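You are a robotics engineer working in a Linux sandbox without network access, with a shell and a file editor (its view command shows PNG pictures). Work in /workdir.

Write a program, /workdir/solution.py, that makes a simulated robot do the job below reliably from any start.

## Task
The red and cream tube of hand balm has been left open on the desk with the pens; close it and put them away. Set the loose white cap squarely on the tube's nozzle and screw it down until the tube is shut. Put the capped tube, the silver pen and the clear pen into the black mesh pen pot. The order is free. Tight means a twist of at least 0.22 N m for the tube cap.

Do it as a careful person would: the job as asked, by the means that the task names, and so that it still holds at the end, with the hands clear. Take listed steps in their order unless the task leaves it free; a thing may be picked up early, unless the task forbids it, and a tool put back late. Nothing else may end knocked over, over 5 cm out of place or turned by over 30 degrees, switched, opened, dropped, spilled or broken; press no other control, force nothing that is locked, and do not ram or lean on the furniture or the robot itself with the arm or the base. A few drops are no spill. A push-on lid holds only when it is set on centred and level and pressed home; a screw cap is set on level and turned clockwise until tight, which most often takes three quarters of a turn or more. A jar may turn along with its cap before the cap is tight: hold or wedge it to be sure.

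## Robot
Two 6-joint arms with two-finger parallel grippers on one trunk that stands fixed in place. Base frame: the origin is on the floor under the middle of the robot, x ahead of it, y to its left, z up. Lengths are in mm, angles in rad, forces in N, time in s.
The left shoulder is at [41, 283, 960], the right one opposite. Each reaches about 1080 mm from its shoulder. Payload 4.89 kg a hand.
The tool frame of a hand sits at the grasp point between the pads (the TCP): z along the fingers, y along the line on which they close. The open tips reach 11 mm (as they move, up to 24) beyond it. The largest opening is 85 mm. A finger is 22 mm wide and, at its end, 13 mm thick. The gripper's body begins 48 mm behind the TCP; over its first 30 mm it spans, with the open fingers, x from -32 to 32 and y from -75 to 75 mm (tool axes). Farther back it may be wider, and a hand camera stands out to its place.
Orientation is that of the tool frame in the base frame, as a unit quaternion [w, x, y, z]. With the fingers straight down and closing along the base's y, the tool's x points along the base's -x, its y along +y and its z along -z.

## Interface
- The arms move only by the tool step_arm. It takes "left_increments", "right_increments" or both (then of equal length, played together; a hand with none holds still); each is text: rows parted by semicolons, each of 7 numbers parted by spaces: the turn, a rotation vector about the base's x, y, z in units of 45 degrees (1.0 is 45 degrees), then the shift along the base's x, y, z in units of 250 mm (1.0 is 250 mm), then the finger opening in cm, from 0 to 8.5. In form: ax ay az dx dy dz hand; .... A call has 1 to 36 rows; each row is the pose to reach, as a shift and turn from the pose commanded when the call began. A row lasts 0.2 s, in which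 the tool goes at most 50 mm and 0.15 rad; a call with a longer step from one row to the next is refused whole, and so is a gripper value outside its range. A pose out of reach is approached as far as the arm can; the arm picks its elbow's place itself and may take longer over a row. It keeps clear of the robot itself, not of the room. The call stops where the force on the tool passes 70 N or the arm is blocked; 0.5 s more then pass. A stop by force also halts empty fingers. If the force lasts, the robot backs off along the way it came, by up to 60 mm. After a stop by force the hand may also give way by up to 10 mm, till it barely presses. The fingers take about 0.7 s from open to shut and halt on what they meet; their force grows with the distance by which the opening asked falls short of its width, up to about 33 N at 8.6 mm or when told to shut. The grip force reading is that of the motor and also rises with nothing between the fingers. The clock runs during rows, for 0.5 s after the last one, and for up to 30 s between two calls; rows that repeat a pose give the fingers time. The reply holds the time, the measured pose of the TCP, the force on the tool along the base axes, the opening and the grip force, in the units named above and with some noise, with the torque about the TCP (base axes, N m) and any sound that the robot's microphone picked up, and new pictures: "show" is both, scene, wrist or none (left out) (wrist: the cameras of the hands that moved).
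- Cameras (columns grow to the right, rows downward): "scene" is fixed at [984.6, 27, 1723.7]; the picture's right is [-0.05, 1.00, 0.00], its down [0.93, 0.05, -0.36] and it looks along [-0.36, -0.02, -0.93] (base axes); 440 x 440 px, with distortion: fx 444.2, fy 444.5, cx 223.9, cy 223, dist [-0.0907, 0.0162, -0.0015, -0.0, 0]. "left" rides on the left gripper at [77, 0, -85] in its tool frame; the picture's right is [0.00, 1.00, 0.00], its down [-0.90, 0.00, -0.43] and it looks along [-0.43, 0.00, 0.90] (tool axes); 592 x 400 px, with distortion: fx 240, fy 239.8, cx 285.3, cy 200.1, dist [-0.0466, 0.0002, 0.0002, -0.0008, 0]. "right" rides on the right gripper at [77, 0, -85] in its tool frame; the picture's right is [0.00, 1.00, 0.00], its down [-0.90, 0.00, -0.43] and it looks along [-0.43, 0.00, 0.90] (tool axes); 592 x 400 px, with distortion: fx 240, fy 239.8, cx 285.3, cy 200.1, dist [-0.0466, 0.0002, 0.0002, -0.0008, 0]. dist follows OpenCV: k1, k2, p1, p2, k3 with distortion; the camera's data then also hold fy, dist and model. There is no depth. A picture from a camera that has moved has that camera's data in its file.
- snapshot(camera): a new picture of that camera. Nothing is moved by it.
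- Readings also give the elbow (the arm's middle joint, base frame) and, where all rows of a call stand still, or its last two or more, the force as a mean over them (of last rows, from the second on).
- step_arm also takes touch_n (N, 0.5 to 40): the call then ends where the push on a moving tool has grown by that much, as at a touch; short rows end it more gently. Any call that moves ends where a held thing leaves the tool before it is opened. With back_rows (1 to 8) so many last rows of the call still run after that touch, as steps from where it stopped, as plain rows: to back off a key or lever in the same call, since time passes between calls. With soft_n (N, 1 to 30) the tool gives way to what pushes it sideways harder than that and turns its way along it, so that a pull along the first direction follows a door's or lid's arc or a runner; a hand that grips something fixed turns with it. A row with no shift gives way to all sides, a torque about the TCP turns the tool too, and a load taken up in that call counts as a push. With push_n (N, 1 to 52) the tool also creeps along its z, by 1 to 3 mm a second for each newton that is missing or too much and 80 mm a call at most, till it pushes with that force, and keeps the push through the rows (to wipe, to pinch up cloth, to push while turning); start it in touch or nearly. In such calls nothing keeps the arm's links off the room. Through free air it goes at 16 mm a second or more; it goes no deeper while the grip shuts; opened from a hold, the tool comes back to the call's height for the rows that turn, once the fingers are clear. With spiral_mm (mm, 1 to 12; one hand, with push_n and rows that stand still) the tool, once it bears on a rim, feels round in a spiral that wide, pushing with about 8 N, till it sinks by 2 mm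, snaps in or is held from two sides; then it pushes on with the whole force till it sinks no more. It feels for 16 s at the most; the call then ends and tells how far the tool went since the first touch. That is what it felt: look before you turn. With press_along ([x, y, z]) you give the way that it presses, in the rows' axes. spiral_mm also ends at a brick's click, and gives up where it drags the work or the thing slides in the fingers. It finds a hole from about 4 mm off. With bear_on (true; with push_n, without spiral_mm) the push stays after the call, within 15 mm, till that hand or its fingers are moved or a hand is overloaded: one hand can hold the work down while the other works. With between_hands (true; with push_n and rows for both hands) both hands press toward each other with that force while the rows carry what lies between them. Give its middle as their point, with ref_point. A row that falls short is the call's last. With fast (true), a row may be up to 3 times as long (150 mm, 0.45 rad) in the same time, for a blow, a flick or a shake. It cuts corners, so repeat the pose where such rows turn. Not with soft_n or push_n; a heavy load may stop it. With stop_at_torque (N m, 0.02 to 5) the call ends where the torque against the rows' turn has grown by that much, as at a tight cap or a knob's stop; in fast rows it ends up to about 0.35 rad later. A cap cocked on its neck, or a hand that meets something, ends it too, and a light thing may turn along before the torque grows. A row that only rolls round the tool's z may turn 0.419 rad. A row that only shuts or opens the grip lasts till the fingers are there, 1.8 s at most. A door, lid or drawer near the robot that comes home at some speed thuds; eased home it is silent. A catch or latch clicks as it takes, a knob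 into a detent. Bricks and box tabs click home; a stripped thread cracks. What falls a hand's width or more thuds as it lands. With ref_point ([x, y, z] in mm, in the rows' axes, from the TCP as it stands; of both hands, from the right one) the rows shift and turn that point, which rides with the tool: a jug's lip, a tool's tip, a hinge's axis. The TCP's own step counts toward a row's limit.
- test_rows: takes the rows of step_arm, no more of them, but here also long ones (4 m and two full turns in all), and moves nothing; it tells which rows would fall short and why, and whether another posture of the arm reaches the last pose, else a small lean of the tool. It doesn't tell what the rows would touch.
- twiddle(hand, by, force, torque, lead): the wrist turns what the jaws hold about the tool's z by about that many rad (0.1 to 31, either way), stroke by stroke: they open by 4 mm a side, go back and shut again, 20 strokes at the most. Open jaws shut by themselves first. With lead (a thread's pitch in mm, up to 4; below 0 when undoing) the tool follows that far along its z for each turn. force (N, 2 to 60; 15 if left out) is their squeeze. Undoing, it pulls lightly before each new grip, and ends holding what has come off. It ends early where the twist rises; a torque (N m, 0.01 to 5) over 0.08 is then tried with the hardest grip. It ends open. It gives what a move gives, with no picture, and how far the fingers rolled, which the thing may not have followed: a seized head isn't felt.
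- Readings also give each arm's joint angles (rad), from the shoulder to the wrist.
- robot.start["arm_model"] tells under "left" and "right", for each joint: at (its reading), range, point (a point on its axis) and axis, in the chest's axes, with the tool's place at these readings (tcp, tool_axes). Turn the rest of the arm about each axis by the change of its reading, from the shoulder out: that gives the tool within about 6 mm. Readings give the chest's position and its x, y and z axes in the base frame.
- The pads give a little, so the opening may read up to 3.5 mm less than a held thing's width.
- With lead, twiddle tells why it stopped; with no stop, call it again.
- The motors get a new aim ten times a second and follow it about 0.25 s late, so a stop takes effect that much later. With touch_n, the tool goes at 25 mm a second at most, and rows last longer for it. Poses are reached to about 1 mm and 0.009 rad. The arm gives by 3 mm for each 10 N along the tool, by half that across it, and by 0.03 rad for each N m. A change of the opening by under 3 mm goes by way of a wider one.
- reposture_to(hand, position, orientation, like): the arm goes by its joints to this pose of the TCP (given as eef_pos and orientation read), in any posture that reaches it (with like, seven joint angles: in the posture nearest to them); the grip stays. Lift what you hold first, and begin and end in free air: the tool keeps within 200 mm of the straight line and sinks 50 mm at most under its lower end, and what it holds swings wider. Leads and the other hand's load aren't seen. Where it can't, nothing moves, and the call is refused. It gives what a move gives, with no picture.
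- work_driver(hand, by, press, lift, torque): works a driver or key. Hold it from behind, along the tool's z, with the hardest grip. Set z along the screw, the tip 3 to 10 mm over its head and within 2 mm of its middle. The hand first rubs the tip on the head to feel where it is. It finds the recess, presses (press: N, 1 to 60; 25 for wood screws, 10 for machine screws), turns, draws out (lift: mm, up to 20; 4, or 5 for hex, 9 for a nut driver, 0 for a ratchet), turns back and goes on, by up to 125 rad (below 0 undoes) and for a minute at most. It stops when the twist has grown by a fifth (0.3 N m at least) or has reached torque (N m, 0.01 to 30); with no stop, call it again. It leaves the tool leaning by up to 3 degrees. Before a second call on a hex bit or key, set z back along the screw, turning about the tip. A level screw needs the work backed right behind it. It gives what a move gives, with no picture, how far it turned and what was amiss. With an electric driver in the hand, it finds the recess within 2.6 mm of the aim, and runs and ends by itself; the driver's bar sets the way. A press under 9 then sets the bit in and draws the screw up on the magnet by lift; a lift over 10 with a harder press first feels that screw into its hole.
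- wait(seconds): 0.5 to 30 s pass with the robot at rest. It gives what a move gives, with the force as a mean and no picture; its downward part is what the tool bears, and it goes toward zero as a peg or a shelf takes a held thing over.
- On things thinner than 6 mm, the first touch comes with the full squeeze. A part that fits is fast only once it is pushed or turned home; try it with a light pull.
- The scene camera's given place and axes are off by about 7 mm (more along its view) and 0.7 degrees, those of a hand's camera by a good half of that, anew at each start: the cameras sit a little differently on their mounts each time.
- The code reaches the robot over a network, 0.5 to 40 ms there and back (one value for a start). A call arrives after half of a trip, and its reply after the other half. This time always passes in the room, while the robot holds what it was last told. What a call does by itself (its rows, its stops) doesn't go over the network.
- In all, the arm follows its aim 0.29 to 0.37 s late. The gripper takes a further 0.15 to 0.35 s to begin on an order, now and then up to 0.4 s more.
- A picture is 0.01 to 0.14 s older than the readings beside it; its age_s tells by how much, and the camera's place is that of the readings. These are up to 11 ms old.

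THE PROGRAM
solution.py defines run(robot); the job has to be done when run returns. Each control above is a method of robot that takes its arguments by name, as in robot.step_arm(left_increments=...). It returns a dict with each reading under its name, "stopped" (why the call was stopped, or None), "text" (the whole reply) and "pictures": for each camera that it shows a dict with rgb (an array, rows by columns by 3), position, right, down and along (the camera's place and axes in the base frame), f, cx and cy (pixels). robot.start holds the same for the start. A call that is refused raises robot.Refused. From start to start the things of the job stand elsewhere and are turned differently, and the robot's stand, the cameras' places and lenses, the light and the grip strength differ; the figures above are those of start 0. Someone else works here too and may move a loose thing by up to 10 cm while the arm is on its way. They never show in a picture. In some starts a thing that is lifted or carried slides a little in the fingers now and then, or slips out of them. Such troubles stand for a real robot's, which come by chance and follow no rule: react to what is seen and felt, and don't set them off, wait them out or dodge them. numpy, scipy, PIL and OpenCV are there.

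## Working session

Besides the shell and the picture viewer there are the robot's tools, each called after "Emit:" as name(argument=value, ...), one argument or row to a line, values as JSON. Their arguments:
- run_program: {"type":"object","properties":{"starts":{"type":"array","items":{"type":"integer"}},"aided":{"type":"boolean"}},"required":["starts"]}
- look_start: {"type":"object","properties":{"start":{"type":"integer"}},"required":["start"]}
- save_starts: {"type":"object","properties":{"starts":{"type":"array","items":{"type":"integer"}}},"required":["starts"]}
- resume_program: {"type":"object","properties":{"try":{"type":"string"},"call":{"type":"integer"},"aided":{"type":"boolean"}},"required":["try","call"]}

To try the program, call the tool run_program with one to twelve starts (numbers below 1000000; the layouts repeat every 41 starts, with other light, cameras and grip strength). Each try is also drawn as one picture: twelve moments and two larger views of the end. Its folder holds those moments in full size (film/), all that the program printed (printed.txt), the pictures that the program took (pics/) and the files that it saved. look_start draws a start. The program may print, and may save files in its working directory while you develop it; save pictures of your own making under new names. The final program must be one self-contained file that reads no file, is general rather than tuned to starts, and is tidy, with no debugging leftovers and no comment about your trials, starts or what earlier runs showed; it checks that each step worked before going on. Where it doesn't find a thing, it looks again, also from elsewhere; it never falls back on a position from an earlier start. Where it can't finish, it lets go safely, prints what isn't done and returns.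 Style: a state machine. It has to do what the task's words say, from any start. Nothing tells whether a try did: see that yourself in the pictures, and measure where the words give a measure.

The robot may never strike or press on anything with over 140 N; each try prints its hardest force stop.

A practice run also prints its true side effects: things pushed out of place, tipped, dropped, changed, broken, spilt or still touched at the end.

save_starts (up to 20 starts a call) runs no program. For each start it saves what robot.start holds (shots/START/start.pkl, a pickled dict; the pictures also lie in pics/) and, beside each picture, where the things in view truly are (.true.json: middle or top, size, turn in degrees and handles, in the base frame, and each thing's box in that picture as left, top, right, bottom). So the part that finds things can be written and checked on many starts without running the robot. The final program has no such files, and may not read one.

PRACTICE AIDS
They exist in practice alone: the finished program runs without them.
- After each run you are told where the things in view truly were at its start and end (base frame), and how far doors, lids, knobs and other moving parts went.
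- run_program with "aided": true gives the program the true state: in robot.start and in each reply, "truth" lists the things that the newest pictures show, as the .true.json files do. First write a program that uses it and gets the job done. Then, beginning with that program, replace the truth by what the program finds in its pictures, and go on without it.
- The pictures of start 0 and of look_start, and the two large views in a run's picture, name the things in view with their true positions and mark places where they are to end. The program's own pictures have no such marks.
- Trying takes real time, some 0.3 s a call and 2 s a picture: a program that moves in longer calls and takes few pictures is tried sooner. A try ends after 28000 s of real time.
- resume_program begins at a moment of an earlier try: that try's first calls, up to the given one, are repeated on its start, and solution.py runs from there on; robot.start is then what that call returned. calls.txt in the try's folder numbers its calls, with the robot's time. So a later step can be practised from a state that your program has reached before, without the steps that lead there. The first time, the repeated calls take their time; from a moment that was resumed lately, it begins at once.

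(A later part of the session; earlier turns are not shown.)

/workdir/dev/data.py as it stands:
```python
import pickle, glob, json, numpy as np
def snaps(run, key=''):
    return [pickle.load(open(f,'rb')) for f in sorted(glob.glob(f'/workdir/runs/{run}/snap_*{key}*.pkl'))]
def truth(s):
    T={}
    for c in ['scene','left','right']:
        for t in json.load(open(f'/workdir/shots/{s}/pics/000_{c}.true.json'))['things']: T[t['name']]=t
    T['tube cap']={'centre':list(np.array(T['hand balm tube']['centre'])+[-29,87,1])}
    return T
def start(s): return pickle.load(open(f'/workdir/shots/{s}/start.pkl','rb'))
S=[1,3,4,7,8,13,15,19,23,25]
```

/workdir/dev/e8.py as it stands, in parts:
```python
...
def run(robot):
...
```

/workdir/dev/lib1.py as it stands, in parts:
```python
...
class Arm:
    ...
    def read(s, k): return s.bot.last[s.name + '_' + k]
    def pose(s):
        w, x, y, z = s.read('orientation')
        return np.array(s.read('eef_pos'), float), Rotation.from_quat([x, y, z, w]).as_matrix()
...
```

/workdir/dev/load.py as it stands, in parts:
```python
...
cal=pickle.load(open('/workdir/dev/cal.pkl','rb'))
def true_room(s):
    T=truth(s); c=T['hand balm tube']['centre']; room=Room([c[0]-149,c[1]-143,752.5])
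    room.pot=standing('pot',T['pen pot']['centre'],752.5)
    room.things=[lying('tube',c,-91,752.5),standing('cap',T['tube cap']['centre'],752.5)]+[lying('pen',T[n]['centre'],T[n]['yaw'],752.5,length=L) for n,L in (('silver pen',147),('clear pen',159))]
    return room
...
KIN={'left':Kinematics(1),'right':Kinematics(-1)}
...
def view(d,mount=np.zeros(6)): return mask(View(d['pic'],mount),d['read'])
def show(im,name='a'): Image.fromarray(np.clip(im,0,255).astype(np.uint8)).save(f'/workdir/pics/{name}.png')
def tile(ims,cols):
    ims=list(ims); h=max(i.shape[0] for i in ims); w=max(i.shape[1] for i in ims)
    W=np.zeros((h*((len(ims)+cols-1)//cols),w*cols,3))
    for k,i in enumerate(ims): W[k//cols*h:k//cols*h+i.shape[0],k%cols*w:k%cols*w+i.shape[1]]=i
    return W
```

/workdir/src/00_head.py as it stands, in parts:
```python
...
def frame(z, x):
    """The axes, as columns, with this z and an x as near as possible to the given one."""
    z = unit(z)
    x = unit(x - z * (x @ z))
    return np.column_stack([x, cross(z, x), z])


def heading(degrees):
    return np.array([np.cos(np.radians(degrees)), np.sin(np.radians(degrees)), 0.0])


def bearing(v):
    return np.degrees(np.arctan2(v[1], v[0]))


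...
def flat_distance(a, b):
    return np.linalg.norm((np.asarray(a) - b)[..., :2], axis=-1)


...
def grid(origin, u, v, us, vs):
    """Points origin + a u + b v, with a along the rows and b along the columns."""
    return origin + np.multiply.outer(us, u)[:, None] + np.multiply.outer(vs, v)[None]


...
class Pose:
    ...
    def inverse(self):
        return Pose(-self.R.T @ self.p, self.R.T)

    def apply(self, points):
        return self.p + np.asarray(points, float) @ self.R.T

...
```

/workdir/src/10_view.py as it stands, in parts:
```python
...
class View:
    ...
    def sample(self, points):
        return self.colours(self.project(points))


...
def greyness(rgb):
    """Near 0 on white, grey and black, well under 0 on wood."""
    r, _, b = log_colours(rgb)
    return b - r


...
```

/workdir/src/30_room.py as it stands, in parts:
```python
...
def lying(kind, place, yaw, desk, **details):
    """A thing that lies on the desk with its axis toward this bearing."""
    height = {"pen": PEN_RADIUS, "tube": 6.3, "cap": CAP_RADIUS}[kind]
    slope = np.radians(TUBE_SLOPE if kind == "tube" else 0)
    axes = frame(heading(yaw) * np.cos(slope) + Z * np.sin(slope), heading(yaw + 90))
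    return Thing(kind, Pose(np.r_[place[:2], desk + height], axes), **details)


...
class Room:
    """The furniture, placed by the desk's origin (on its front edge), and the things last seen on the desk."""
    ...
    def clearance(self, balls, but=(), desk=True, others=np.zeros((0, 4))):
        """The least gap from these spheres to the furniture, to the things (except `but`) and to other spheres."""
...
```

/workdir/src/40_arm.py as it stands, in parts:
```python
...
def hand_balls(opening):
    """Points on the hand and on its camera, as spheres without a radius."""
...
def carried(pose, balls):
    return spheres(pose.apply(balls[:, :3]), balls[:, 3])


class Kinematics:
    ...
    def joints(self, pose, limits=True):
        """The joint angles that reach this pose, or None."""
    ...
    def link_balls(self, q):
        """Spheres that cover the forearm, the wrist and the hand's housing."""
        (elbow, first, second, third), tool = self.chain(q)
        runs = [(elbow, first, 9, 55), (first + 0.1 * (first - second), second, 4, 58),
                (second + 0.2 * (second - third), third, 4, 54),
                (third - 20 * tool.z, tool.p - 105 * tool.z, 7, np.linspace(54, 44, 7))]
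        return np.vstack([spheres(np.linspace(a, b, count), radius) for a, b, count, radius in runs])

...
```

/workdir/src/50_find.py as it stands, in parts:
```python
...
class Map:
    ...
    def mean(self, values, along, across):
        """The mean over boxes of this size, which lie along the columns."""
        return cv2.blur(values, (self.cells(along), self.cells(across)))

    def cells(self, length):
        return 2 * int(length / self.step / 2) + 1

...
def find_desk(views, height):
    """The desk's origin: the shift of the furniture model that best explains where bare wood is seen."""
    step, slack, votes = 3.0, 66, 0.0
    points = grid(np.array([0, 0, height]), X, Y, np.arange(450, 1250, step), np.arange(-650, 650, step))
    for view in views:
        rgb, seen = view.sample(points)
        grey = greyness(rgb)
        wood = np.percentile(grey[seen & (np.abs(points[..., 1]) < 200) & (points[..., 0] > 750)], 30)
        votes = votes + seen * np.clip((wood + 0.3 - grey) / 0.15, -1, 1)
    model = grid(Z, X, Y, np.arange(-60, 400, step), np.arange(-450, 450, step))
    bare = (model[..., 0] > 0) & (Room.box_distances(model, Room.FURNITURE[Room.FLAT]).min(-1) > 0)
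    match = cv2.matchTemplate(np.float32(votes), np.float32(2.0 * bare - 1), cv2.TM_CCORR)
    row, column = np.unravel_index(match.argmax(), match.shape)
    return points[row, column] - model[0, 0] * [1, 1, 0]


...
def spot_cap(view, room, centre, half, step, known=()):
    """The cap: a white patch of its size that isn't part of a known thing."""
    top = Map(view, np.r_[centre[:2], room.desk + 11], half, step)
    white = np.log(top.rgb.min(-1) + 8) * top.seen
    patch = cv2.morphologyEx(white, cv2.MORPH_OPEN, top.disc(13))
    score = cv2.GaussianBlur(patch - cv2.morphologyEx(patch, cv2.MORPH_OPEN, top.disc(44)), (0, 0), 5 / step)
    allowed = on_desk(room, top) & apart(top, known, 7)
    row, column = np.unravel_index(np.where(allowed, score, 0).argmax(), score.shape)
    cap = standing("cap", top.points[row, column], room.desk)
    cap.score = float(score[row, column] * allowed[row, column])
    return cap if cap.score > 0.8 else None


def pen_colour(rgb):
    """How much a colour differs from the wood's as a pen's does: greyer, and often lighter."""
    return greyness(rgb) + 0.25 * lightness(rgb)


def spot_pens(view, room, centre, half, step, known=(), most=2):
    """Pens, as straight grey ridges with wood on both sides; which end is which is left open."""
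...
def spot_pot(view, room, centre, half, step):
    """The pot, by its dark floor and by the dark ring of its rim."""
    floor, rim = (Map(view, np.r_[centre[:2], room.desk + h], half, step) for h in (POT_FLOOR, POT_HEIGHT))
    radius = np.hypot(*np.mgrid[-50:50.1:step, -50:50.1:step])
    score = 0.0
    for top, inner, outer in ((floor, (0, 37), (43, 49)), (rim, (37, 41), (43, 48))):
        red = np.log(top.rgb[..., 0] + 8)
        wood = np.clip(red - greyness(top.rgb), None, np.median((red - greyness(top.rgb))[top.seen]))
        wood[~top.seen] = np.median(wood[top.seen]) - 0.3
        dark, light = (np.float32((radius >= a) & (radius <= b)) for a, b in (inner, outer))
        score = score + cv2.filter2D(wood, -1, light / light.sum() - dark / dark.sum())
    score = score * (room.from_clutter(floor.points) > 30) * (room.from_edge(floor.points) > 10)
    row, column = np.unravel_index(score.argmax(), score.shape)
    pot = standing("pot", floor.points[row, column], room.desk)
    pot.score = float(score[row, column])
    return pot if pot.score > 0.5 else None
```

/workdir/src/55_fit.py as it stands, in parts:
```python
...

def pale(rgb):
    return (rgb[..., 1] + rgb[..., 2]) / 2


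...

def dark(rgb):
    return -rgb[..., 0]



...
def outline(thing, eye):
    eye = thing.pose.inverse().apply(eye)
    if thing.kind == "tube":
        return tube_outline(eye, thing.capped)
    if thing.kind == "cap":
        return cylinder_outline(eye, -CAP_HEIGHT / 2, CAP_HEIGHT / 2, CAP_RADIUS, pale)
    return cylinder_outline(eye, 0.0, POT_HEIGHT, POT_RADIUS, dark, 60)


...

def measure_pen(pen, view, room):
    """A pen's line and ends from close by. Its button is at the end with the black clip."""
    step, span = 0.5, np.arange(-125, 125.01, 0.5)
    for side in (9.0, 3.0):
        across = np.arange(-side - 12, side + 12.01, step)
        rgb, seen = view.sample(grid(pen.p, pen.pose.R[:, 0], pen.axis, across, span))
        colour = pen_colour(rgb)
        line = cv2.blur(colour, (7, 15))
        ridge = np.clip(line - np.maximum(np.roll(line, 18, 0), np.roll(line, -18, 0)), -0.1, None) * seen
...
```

View /workdir/pics/a.png

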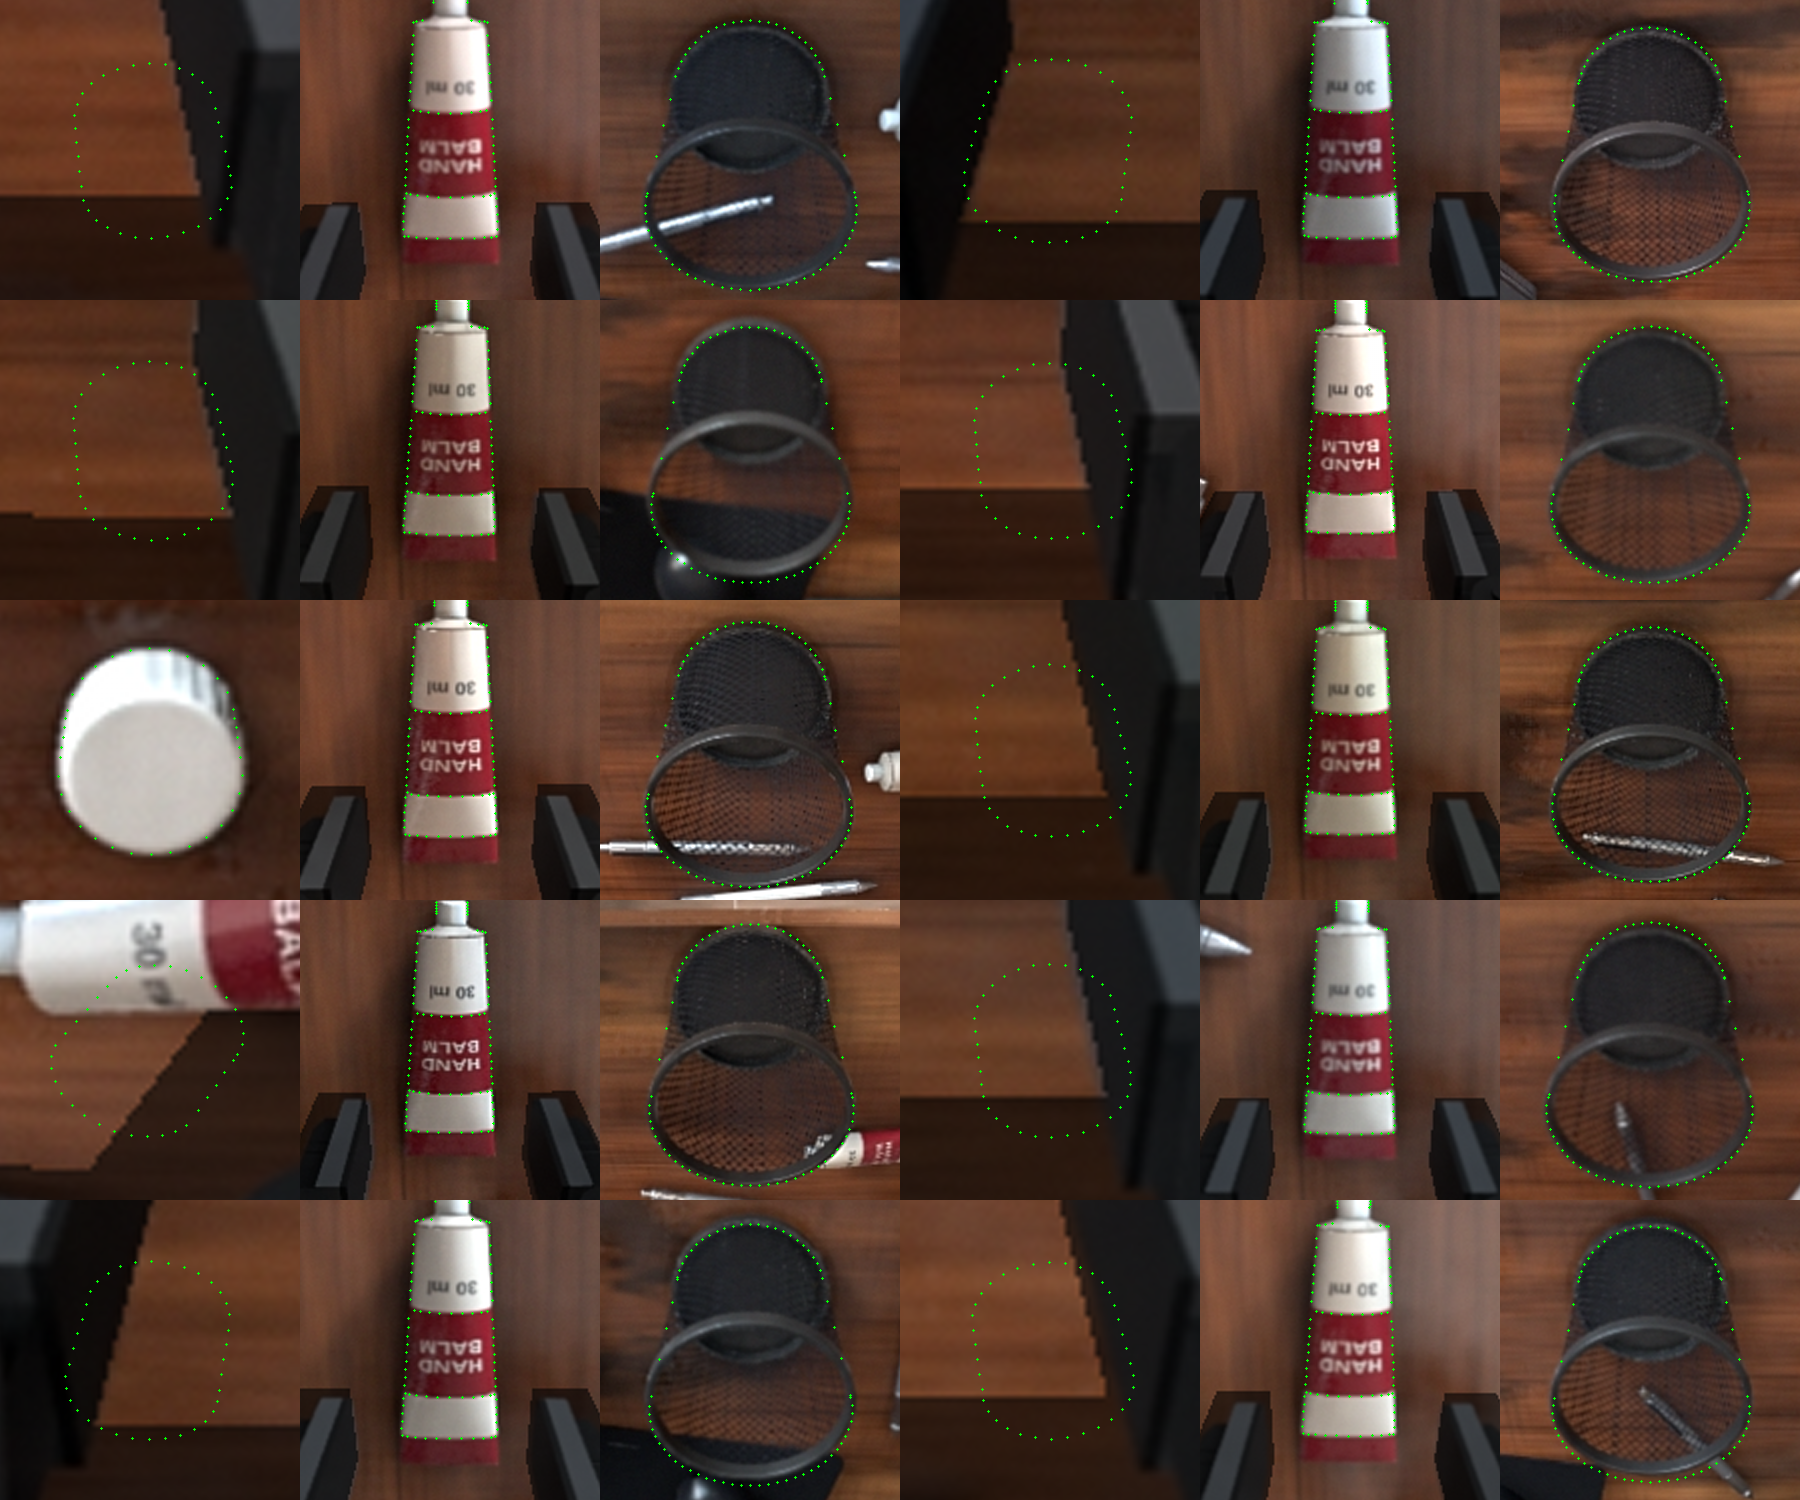

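```bash
cd /workdir && python3 - <<'EOF'
p='/workdir/src/55_fit.py'
s=open(p).read()
s=s.replace('''def dark(rgb):
    return -rgb[..., 0]
''','''def grey(rgb):
    return 1.5 * (rgb[..., 2] - rgb[..., 0])
''').replace("POT_RADIUS, dark, 60","POT_RADIUS, grey, 60")
open(p,'w').write(s)
p='/workdir/src/50_find.py'
s=open(p).read()
s=s.replace('''    white = np.log(top.rgb.min(-1) + 8) * top.seen
''','''    white = top.filled(np.log(top.rgb.min(-1) + 8))
''')
s=s.replace('''    def cells(self, length):''','''    def filled(self, values):
        """The values, with their median where the room isn't seen."""
        return np.where(self.seen, values, np.median(values[self.seen]) if self.seen.any() else 0).astype(np.float32)

    def cells(self, length):''')
s=s.replace('''        red = np.log(top.rgb[..., 0] + 8)
        wood = np.clip(red - greyness(top.rgb), None, np.median((red - greyness(top.rgb))[top.seen]))
        wood[~top.seen] = np.median(wood[top.seen]) - 0.3
''','''        wood = top.filled(np.log(top.rgb[..., 0] + 8) - greyness(top.rgb))
        wood = np.minimum(wood, np.median(wood))
''')
s=s.replace("grey = greyness(rgb)\n        wood = np.percentile(grey[","colour = greyness(rgb)\n        wood = np.percentile(colour[").replace("(wood + 0.3 - grey)","(wood + 0.3 - colour)")
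open(p,'w').write(s)
EOF
cd dev && python3 t14.py; cat > t15.py <<'EOF'
from load import *
ims=[]
for s in S:
    R=true_room(s); room=Room(np.r_[R.origin[:2],cal[s]['h']])
    for n,t in zip(('silver','clear'),R.things[2:]):
        sn=snaps(f'012_start{s}',n)
        if not sn: continue
        h='left' if t.p[1]>-20 else 'right'; v=view(sn[0],cal[s][h]); t0=time.time()
        ps=spot_pens(v,room,t.p,170,1.5,R.things[:2]); p=min(ps,key=lambda p:flat_distance(p.p,t.p)); m=measure_pen(p,v,room)
        if m is None: print(s,n,'None',p.score); continue
        d=t.pose.inverse().apply(m.p); im,clip=measure_pen.debug
        print(s,n,f'spot {p.score:.2f} across {d[0]:.1f} along {d[2]:.1f} yaw {(bearing(m.axis)-bearing(t.axis)+180)%360-180:.1f} len {m.length} score {m.score:.2f} clip {clip:.2f}',round(time.time()-t0,1))
        ims.append(cv2.resize(im*1.6,None,fx=1.6,fy=1.6))
show(tile(ims,3))
EOF
python3 t15.py
```

```text
1 cap [-2. -1.] 1.88 [-0.8 -1.2] 1.00 tube [-7.3 -4.8] 1.69 [-0.6 -2.8] 0.89 -91.5 pot [-2.  0.] 1.46 [-0.1 -1.2] 0.96 0.9
3 cap [0. 0.] 1.77 [ 0.7 -0.2] 0.97 tube [-5.9 -3.2] 1.72 [ 0.7 -1.7] 0.89 -91.6 pot [-4.  0.] 1.12 [0.1 0.3] 0.94 0.8
4 cap [ 0. -1.] 1.92 [ 0.8 -0.8] 1.00 tube [-5.8 -4.7] 1.76 [ 1.4 -2.3] 0.94 -91.6 pot [4. 0.] 0.87 [0.2 0.4] 0.66 0.8
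7 cap [-1. -1.] 1.88 [-0.4 -1.2] 1.00 tube [-7.3 -4.8] 1.71 [-0.5 -2.8] 0.92 -91.4 pot [-2.  0.] 1.45 [-0.3 -0.7] 0.97 0.9
8 cap [-1.  0.] 1.91 [0.2 0.4] 0.97 tube [-5.9 -3.2] 1.78 [ 0.4 -0.6] 0.92 -91.7 pot [0. 0.] 1.39 [-0.8  0.5] 0.93 0.8
13 cap [-2. -1.] 1.86 [-0.8 -0.3] 1.00 tube [-7.4 -3.3] 1.74 [-1.1 -1.2] 0.93 -91.5 pot [-2.  0.] 1.44 [-1.3 -0.9] 0.97 0.8
15 cap [-1.  0.] 1.87 [-1.2  0.1] 1.00 tube [-7.4 -3.3] 1.80 [-1.2 -1.3] 0.93 -91.6 pot [-2.  0.] 1.68 [-1.3 -0.8] 0.93 0.8
19 cap [ 0. -1.] 1.73 [ 0.4 -1.3] 1.00 tube [-5.8 -4.7] 1.62 [ 0.3 -2.7] 0.94 -91.5 pot [0. 0.] 1.35 [ 0.5 -0.5] 0.98 0.9
23 cap [-1.  0.] 1.72 [-0.4  0.7] 1.00 tube [-7.4 -3.3] 1.70 [-0.4 -0.7] 0.92 -91.6 pot [4. 0.] 0.85 [-1.   0.1] 0.68 1.0
25 cap [0. 0.] 1.75 [0.5 0.3] 1.00 tube [-5.9 -3.2] 1.59 [ 0.6 -0.7] 0.94 -91.5 pot [-2.  2.] 1.34 [-0.2  0.6] 0.95 0.9
1 silver spot 0.45 across 1.0 along 2.3 yaw -0.1 len 147.0 score 0.85 clip 0.66 0.5
1 clear spot 0.45 across 0.6 along 1.5 yaw -0.1 len 159.5 score 0.93 clip 0.38 0.4
3 silver spot 0.45 across 0.2 along 4.2 yaw -0.7 len 142.0 score 0.84 clip -0.70 0.4
3 clear spot 0.45 across 0.9 along 5.3 yaw -1.0 len 160.0 score 0.95 clip -0.43 0.4
4 silver spot 0.45 across -0.5 along 4.0 yaw 0.0 len 150.5 score 0.86 clip 0.41 0.4
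4 clear spot 0.45 across 0.7 along 3.8 yaw -0.9 len 162.0 score 0.91 clip -0.47 0.4
7 silver spot 0.45 across -2.0 along 2.5 yaw 0.0 len 148.5 score 0.95 clip -0.57 0.4
7 clear spot 0.45 across 0.7 along 5.3 yaw 0.3 len 158.0 score 0.96 clip -0.54 0.4
8 silver spot 0.45 across -1.0 along 2.5 yaw -0.3 len 146.5 score 0.88 clip -0.68 0.4
13 silver spot 0.45 across -0.4 along 3.8 yaw 0.6 len 147.0 score 0.89 clip -0.77 0.4
15 silver spot 0.45 across -0.3 along 3.5 yaw 0.1 len 147.5 score 0.93 clip -0.74 0.5
15 clear spot 0.45 across 1.2 along 2.5 yaw 0.6 len 160.5 score 0.94 clip 0.68 0.4
19 silver spot 0.45 across -0.2 along 3.5 yaw -0.7 len 149.5 score 0.95 clip 0.47 0.5
19 clear spot 0.45 across -0.8 along 3.5 yaw -0.1 len 161.5 score 0.98 clip -0.12 0.4
23 silver spot 0.45 across -0.1 along 3.5 yaw -0.6 len 146.5 score 0.87 clip -0.57 0.4
23 clear spot 0.45 across -0.5 along 2.0 yaw 0.1 len 160.5 score 0.93 clip -0.60 0.4
25 clear spot 0.45 across -0.4 along 3.0 yaw -0.4 len 161.5 score 0.92 clip -0.38 0.4
```

View /workdir/pics/a.png

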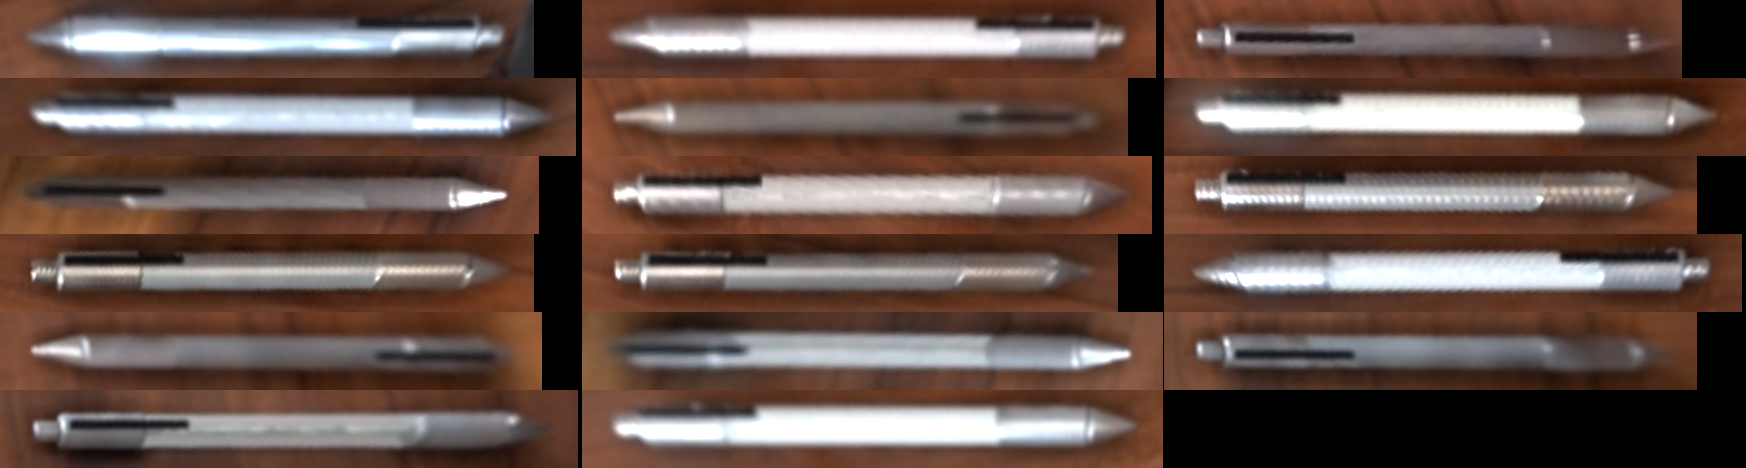

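```bash
cd /workdir && python3 - <<'EOF'
p='/workdir/src/55_fit.py'
s=open(p).read()
a=s.index('def measure_pen')
s=s[:a]+'''def pen_strip(pen, view, side):
    """The picture along a pen's line in cells of STRIP mm, with the places along it and across it."""
    along, across = np.arange(-125, 125.01, STRIP), np.arange(-side, side + 0.01, STRIP)
    return *view.sample(grid(pen.p, pen.pose.R[:, 0], pen.axis, across, along)), along, across


def fit_pen_line(pen, view, desk, side):
    """Shift the pen by up to `side` and turn it a little onto the ridge in the picture.

    The score of the result is the share of its visible length that lies on a ridge.
    """
    rgb, seen, along, across = pen_strip(pen, view, side + 18)
    line, flank = cv2.blur(pen_colour(rgb), (7, 15)), round(9 / STRIP)
    ridge = np.maximum(line - np.maximum(np.roll(line, flank, 0), np.roll(line, -flank, 0)), -0.1) * seen
    trials = np.array(list(itertools.product(np.arange(-side, side + 0.1, 0.5), np.linspace(-side, side, 25) / 100)))
    columns = np.flatnonzero(np.abs(along) < pen.length / 2 - 10)
    rows = np.round((trials[:, :1] + trials[:, 1:] * along[columns] - across[0]) / STRIP).astype(int)
    best = np.argmax(ridge[rows, columns].mean(1) - 0.05 * np.abs(trials[:, 1]))
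    shown = seen[rows[best], columns]
    score = (ridge[rows[best], columns][shown] > 0.12).mean() if shown.sum() * STRIP > 20 else 0.0
    offset, slope = trials[best][:, None] * pen.pose.R[:, 0]
    return lying("pen", pen.p + offset, bearing(pen.axis + slope), desk, length=pen.length, score=score)


def measure_pen(pen, view, desk):
    """A pen's line and both its ends from close by, or None. Its button is at the end with the black clip."""
    pen = fit_pen_line(fit_pen_line(pen, view, desk, 9.0), view, desk, 3.0)
    rgb, seen, along, across = pen_strip(pen, view, 12.0)
    colour, seen = pen_colour(rgb), seen[np.abs(across) < 5].all(0)
    ridge = colour[np.abs(across) < 1.6].mean(0) - np.minimum(colour[across < -8].mean(0), colour[across > 8].mean(0))
    level = max(np.median(ridge[np.abs(along) < 50]), 0.05)
    total = np.r_[0, np.cumsum(np.clip(ridge / level - 0.45, -0.45, 0.45) * seen)]
    runs = [(total[n:] - total[:-n], n) for n in range(round(138 / STRIP), round(166 / STRIP))]
    gains, count = max(runs, key=lambda run: run[0].max())
    first = int(gains.argmax())
    if pen.score < 0.6 or not np.pad(seen, 8)[first:first + count + 16].all():
        return None
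    darkest = cv2.blur(np.log(rgb.max(-1) + 8), (15, 2))[np.abs(across) < 6, first:first + count].min(0)
    clip = slice(round(14 / STRIP), round(42 / STRIP))
    way = np.sign(np.median(darkest[clip]) - np.median(darkest[::-1][clip]) + 1e-9)
    measure_pen.debug = (rgb[:, max(first - 20, 0):first + count + 20], np.median(darkest[clip]) - np.median(darkest[::-1][clip]))
    return lying("pen", pen.at(along[first:first + count].mean()), bearing(way * pen.axis), desk,
                 length=count * STRIP, score=pen.score)


'''
s=s.replace('''
def pale(rgb):''','''
STRIP = 0.5


def pale(rgb):''')
open(p,'w').write(s)
EOF
sed -i 's/measure_pen(p,v,room)/measure_pen(p,v,room.desk)/' dev/t15.py; cd dev && python3 t15.py
cat > t16.py <<'EOF'
from load import *
L,R=KIN['left'],KIN['right']
for s in (0,8,25):
    room=true_room(s); room.things=[]; room.pot=None
    print(s,room.origin)
    for x,y in ((room.origin[0]+100,50),(room.origin[0]+130,0)):
      for z in (835,850,870,900):
        out=[]
        for psi in range(-130,-39,10):
            best=None
            for d in range(0,30,2):
                P=Pose(np.array([x,y,z]),frame(heading(psi)*np.cos(np.radians(d))-Z*np.sin(np.radians(d)),Z)); q=L.joints(P)
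                if q is None or q[4]<0.22: continue
                if room.clearance(np.vstack([L.link_balls(q),carried(P,hand_balls(30))]))<12: continue
                a=P.R@[np.cos(.1),0,np.sin(.1)]; c=P.apply([-8,0,18]); Q=Pose(c+a*105,frame(-a,heading(psi)))
                qr=R.joints(Q)
                best=f'{psi}:{d}{"" if qr is not None else "x"}'; break
            if best: out.append(best)
        print('  ',x,y,z,out)
EOF
python3 t16.py
```

```text
1 silver spot 0.45 across 1.0 along 2.3 yaw -0.1 len 147.0 score 1.00 clip 1.00 0.5
1 clear spot 0.45 across 0.7 along 1.5 yaw 0.1 len 159.5 score 1.00 clip 0.79 0.3
3 silver spot 0.45 across 0.2 along 4.0 yaw -0.4 len 142.5 score 1.00 clip -0.78 0.4
3 clear spot 0.45 across 0.8 along 5.3 yaw -0.7 len 160.0 score 1.00 clip -0.45 0.4
4 silver spot 0.45 across -0.5 along 4.0 yaw 0.0 len 150.5 score 1.00 clip 0.47 0.3
4 clear spot 0.45 across 0.7 along 3.8 yaw -0.9 len 162.0 score 1.00 clip -0.43 0.3
7 silver spot 0.45 across -2.0 along 2.5 yaw 0.3 len 148.5 score 1.00 clip -0.70 0.4
7 clear spot 0.45 across 0.7 along 5.3 yaw 0.3 len 158.0 score 1.00 clip -0.94 0.3
8 silver spot 0.45 across -1.0 along 2.5 yaw -0.3 len 146.5 score 1.00 clip -0.77 0.3
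13 silver spot 0.45 across -0.4 along 3.8 yaw 0.6 len 147.0 score 1.00 clip -1.08 0.3
15 silver spot 0.45 across -0.3 along 3.5 yaw 0.1 len 147.5 score 1.00 clip -0.92 0.4
15 clear spot 0.45 across 1.2 along 2.5 yaw 0.6 len 160.5 score 1.00 clip 1.21 0.4
19 silver spot 0.45 across -0.1 along 3.5 yaw -0.4 len 149.5 score 1.00 clip 0.54 0.4
19 clear spot 0.45 across -0.8 along 3.5 yaw 179.9 len 161.5 score 1.00 clip 0.20 0.4
23 silver spot 0.45 across -0.1 along 3.5 yaw -0.3 len 146.5 score 1.00 clip -0.57 0.4
23 clear spot 0.45 across -0.9 along 2.0 yaw -0.1 len 160.5 score 1.00 clip -0.65 0.4
25 clear spot 0.45 across -0.4 along 3.0 yaw -0.4 len 161.5 score 1.00 clip -0.45 0.4
0 [650.    0.  752.5]
   750.0 50 835 ['-130:14', '-120:2', '-110:0', '-100:8', '-90:14', '-80:14', '-70:16', '-60:14', '-50:12', '-40:14']
   750.0 50 850 ['-130:14', '-120:2', '-110:0', '-100:8', '-90:14', '-80:12', '-70:14', '-60:12', '-50:10', '-40:14']
   750.0 50 870 ['-130:16', '-120:2', '-110:0', '-100:8', '-90:14', '-80:10', '-70:12', '-60:10', '-50:10', '-40:14']
   750.0 50 900 ['-130:16', '-120:2', '-110:0', '-100:8', '-90:14', '-80:8', '-70:8', '-60:6', '-50:10', '-40:14x']
   780.0 0 835 ['-120:12', '-110:2', '-100:12', '-90:14', '-80:16', '-70:20', '-60:20', '-50:18', '-40:18x']
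   780.0 0 850 ['-120:12', '-110:0', '-100:12', '-90:14', '-80:14', '-70:18', '-60:16', '-50:16', '-40:18x']
   780.0 0 870 ['-120:12', '-110:0', '-100:12', '-90:14', '-80:12', '-70:14', '-60:14', '-50:12', '-40:18x']
   780.0 0 900 ['-120:12', '-110:2', '-100:12', '-90:14', '-80:8', '-70:8', '-60:8', '-50:10', '-40:18x']
8 [750.  -50.  752.5]
   850.0 50 835 ['-110:14', '-100:8', '-90:14', '-80:14', '-70:16x', '-60:14x', '-50:10x', '-40:14x']
   850.0 50 850 ['-110:14', '-100:8', '-90:14', '-80:12', '-70:14x', '-60:12x', '-50:10x', '-40:14x']
   850.0 50 870 ['-110:14', '-100:8', '-90:14', '-80:10', '-70:12x', '-60:10x', '-50:10x', '-40:14x']
   850.0 50 900 ['-110:16', '-100:8', '-90:14', '-80:8x', '-70:8x', '-60:6x', '-50:10x', '-40:14x']
   880.0 0 835 ['-100:12', '-90:14', '-80:16', '-70:20x', '-60:18x', '-50:18x', '-40:16x']
   880.0 0 850 ['-100:12', '-90:14', '-80:14', '-70:16x', '-60:16x', '-50:16x', '-40:16x']
   880.0 0 870 ['-100:12', '-90:14', '-80:12x', '-70:14x', '-60:14x', '-50:12x', '-40:16x']
   880.0 0 900 ['-100:12', '-90:14', '-80:8x', '-70:8x', '-60:8x', '-50:10x', '-40:16x']
25 [750.  -50.  752.5]
   850.0 50 835 ['-110:14', '-100:8', '-90:14', '-80:14', '-70:16x', '-60:14x', '-50:10x', '-40:14x']
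   850.0 50 850 ['-110:14', '-100:8', '-90:14', '-80:12', '-70:14x', '-60:12x', '-50:10x', '-40:14x']
   850.0 50 870 ['-110:14', '-100:8', '-90:14', '-80:10', '-70:12x', '-60:10x', '-50:10x', '-40:14x']
   850.0 50 900 ['-110:16', '-100:8', '-90:14', '-80:8x', '-70:8x', '-60:6x', '-50:10x', '-40:14x']
   880.0 0 835 ['-100:12', '-90:14', '-80:16', '-70:20x', '-60:18x', '-50:18x', '-40:16x']
   880.0 0 850 ['-100:12', '-90:14', '-80:14', '-70:16x', '-60:16x', '-50:16x', '-40:16x']
   880.0 0 870 ['-100:12', '-90:14', '-80:12x', '-70:14x', '-60:14x', '-50:12x', '-40:16x']
   880.0 0 900 ['-100:12', '-90:14', '-80:8x', '-70:8x', '-60:8x', '-50:10x', '-40:16x']
```

```bash
cd /workdir && python3 - <<'EOF'
p='/workdir/src/55_fit.py'
s=open(p).read()
s=s.replace('''    darkest = cv2.blur(np.log(rgb.max(-1) + 8), (15, 2))[np.abs(across) < 6, first:first + count].min(0)
    clip = slice(round(14 / STRIP), round(42 / STRIP))
    way = np.sign(np.median(darkest[clip]) - np.median(darkest[::-1][clip]) + 1e-9)
    measure_pen.debug = (rgb[:, max(first - 20, 0):first + count + 20], np.median(darkest[clip]) - np.median(darkest[::-1][clip]))
''','''    shade = cv2.morphologyEx(cv2.blur(np.log(rgb.max(-1) + 8), (15, 1)), cv2.MORPH_BLACKHAT, np.ones((13, 1)))
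    shade = shade[np.abs(across) < 5.6, first:first + count].max(0)
    clip = slice(round(14 / STRIP), round(42 / STRIP))
    way = 1 if shade[::-1][clip].mean() > shade[clip].mean() else -1
    measure_pen.debug = (rgb[:, max(first - 20, 0):first + count + 20], shade[::-1][clip].mean() - shade[clip].mean())
''')
open(p,'w').write(s)
EOF
cd dev && python3 t15.py | awk '{print $1,$2,$9,$10,$15,$16}' | paste - - -
```

```text
1 silver yaw -0.1 clip 0.49	1 clear yaw 0.1 clip 0.53	3 silver yaw -0.4 clip -1.02
3 clear yaw -0.7 clip -0.08	4 silver yaw 0.0 clip 0.29	4 clear yaw -0.9 clip -0.13
7 silver yaw 0.3 clip -0.55	7 clear yaw 0.3 clip -0.92	8 silver yaw -0.3 clip -0.38
13 silver yaw 0.6 clip -0.82	15 silver yaw 0.1 clip -0.71	15 clear yaw 0.6 clip 0.88
19 silver yaw -0.4 clip 0.30	19 clear yaw -0.1 clip -0.29	23 silver yaw -0.3 clip -0.87
23 clear yaw -0.1 clip -1.17	25 clear yaw -0.4 clip -0.24	
```

```bash
cd /workdir && grep -n -i "twiddle" -A3 runs/010_start0/calls.txt | head -20; tail -30 runs/010_start0/printed.txt | cut -c1-400
```

```text
59:59 84.6 s twiddle
60-60 84.6 s snapshot
61:61 119.6 s twiddle
62-62 119.6 s snapshot
63:63 132.5 s twiddle
64-64 132.5 s snapshot
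65:65 144.8 s twiddle
66-66 144.8 s snapshot
1 right [770.9  95.1 941.6] err [-0.1  0.1 -0.4] [ 0.    -0.    -0.002] F [-1.1, -1.7, 6.6] [-0.1, 0.04, 0.03] w 23.8 32.6 stop None
   >> ["right joints allow a turn about the tool's z of: [3.142, -2.793]"]
   truth left {'name': 'hand balm tube', 'centre': [771.0, 95.0, 865.0], 'yaw': 41.0, 'tilt': 0, 'foot_top_z': [823.0, 908.0]}
   truth left {'name': 'tube cap', 'centre': [771.0, 96.0, 923.0], 'yaw': -50.0, 'tilt': 0, 'foot_top_z': [915.0, 930.0]}
3 right [771.1  95.5 938.1] err [0. 0. 0.] [0. 0. 0.] F [-0.6, 0.5, -0.9] [0.01, 0.01, -0.01] w 35.8 0.0 stop None
[0.475, 1.089, 0.0, 0.424, 1.513, 1.573, 1.272] 84.6
   >> ['fingers rolled: 1.501', 'strokes: 2']
   truth left {'name': 'hand balm tube', 'centre': [772.0, 95.0, 866.0], 'yaw': 41.0, 'tilt': 0, 'foot_top_z': [824.0, 909.0]}
   truth left {'name': 'tube cap', 'centre': [771.0, 95.0, 923.0], 'yaw': -136.0, 'tilt': 0, 'foot_top_z': [915.0, 930.0]}
5 right [771.2  95.  936. ] err [0. 0. 0.] [0. 0. 0.] F [0.5, 0.0, 0.2] [0.02, 0.0, -0.03] w 35.8 0.0 stop the twist at the wrist rose to the torque asked for
[0.473, 1.084, 0.0, 0.44, 1.527, 1.567, -0.129] 119.6
   >> ['fingers rolled: 4.555', 'strokes: 4', 'stopped: the twist at the wrist rose to the torque asked for']
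   truth left {'name': 'hand balm tube', 'centre': [772.0, 95.0, 866.0], 'yaw': 41.0, 'tilt': 0, 'foot_top_z': [823.0, 909.0]}
   truth left {'name': 'tube cap', 'centre': [771.0, 95.0, 920.0], 'yaw': -47.0, 'tilt': 0, 'foot_top_z': [912.0, 927.0]}
7 right [771.7  95.4 935.9] err [0. 0. 0.] [0. 0. 0.] F [-0.3, 0.6, 0.3] [-0.02, 0.01, -0.01] w 35.8 0.0 stop the twist at the wrist rose to the torque asked for
[0.475, 1.084, 0.0, 0.438, 1.529, 1.573, -0.021] 132.5
   >> ['fingers rolled: 0.017', 'strokes: 2', 'stopped: the twist at the wrist rose to the torque asked for']
   truth left {'name': 'hand balm tube', 'centre': [772.0, 95.0, 866.0], 'yaw': 40.0, 'tilt': 0, 'foot_top_z': [823.0, 908.0]}
   truth left {'name': 'tube cap', 'centre': [771.0, 95.0, 919.0], 'yaw': -50.0, 'tilt': 0, 'foot_top_z': [912.0, 927.0]}
9 right [772.1  96.  936. ] err [0. 0. 0.] [0. 0. 0.] F [0.1, 0.3, 0.0] [0.02, -0.01, 0.01] w 35.8 0.1 stop the twist at the wrist rose to the torque asked for
[0.475, 1.087, 0.0, 0.435, 1.527, 1.576, 0.065] 144.8
   >> ['fingers rolled: 0.017', 'strokes: 2', 'stopped: the twist at the wrist rose to the torque asked for']
   truth left {'name': 'hand balm tube', 'centre': [772.0, 95.0, 866.0], 'yaw': 40.0, 'tilt': 1, 'foot_top_z': [823.0, 908.0]}
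   truth left {'name': 'tube cap', 'centre': [771.0, 95.0, 919.0], 'yaw': -50.0, 'tilt': 1, 'foot_top_z': [912.0, 927.0]}
```

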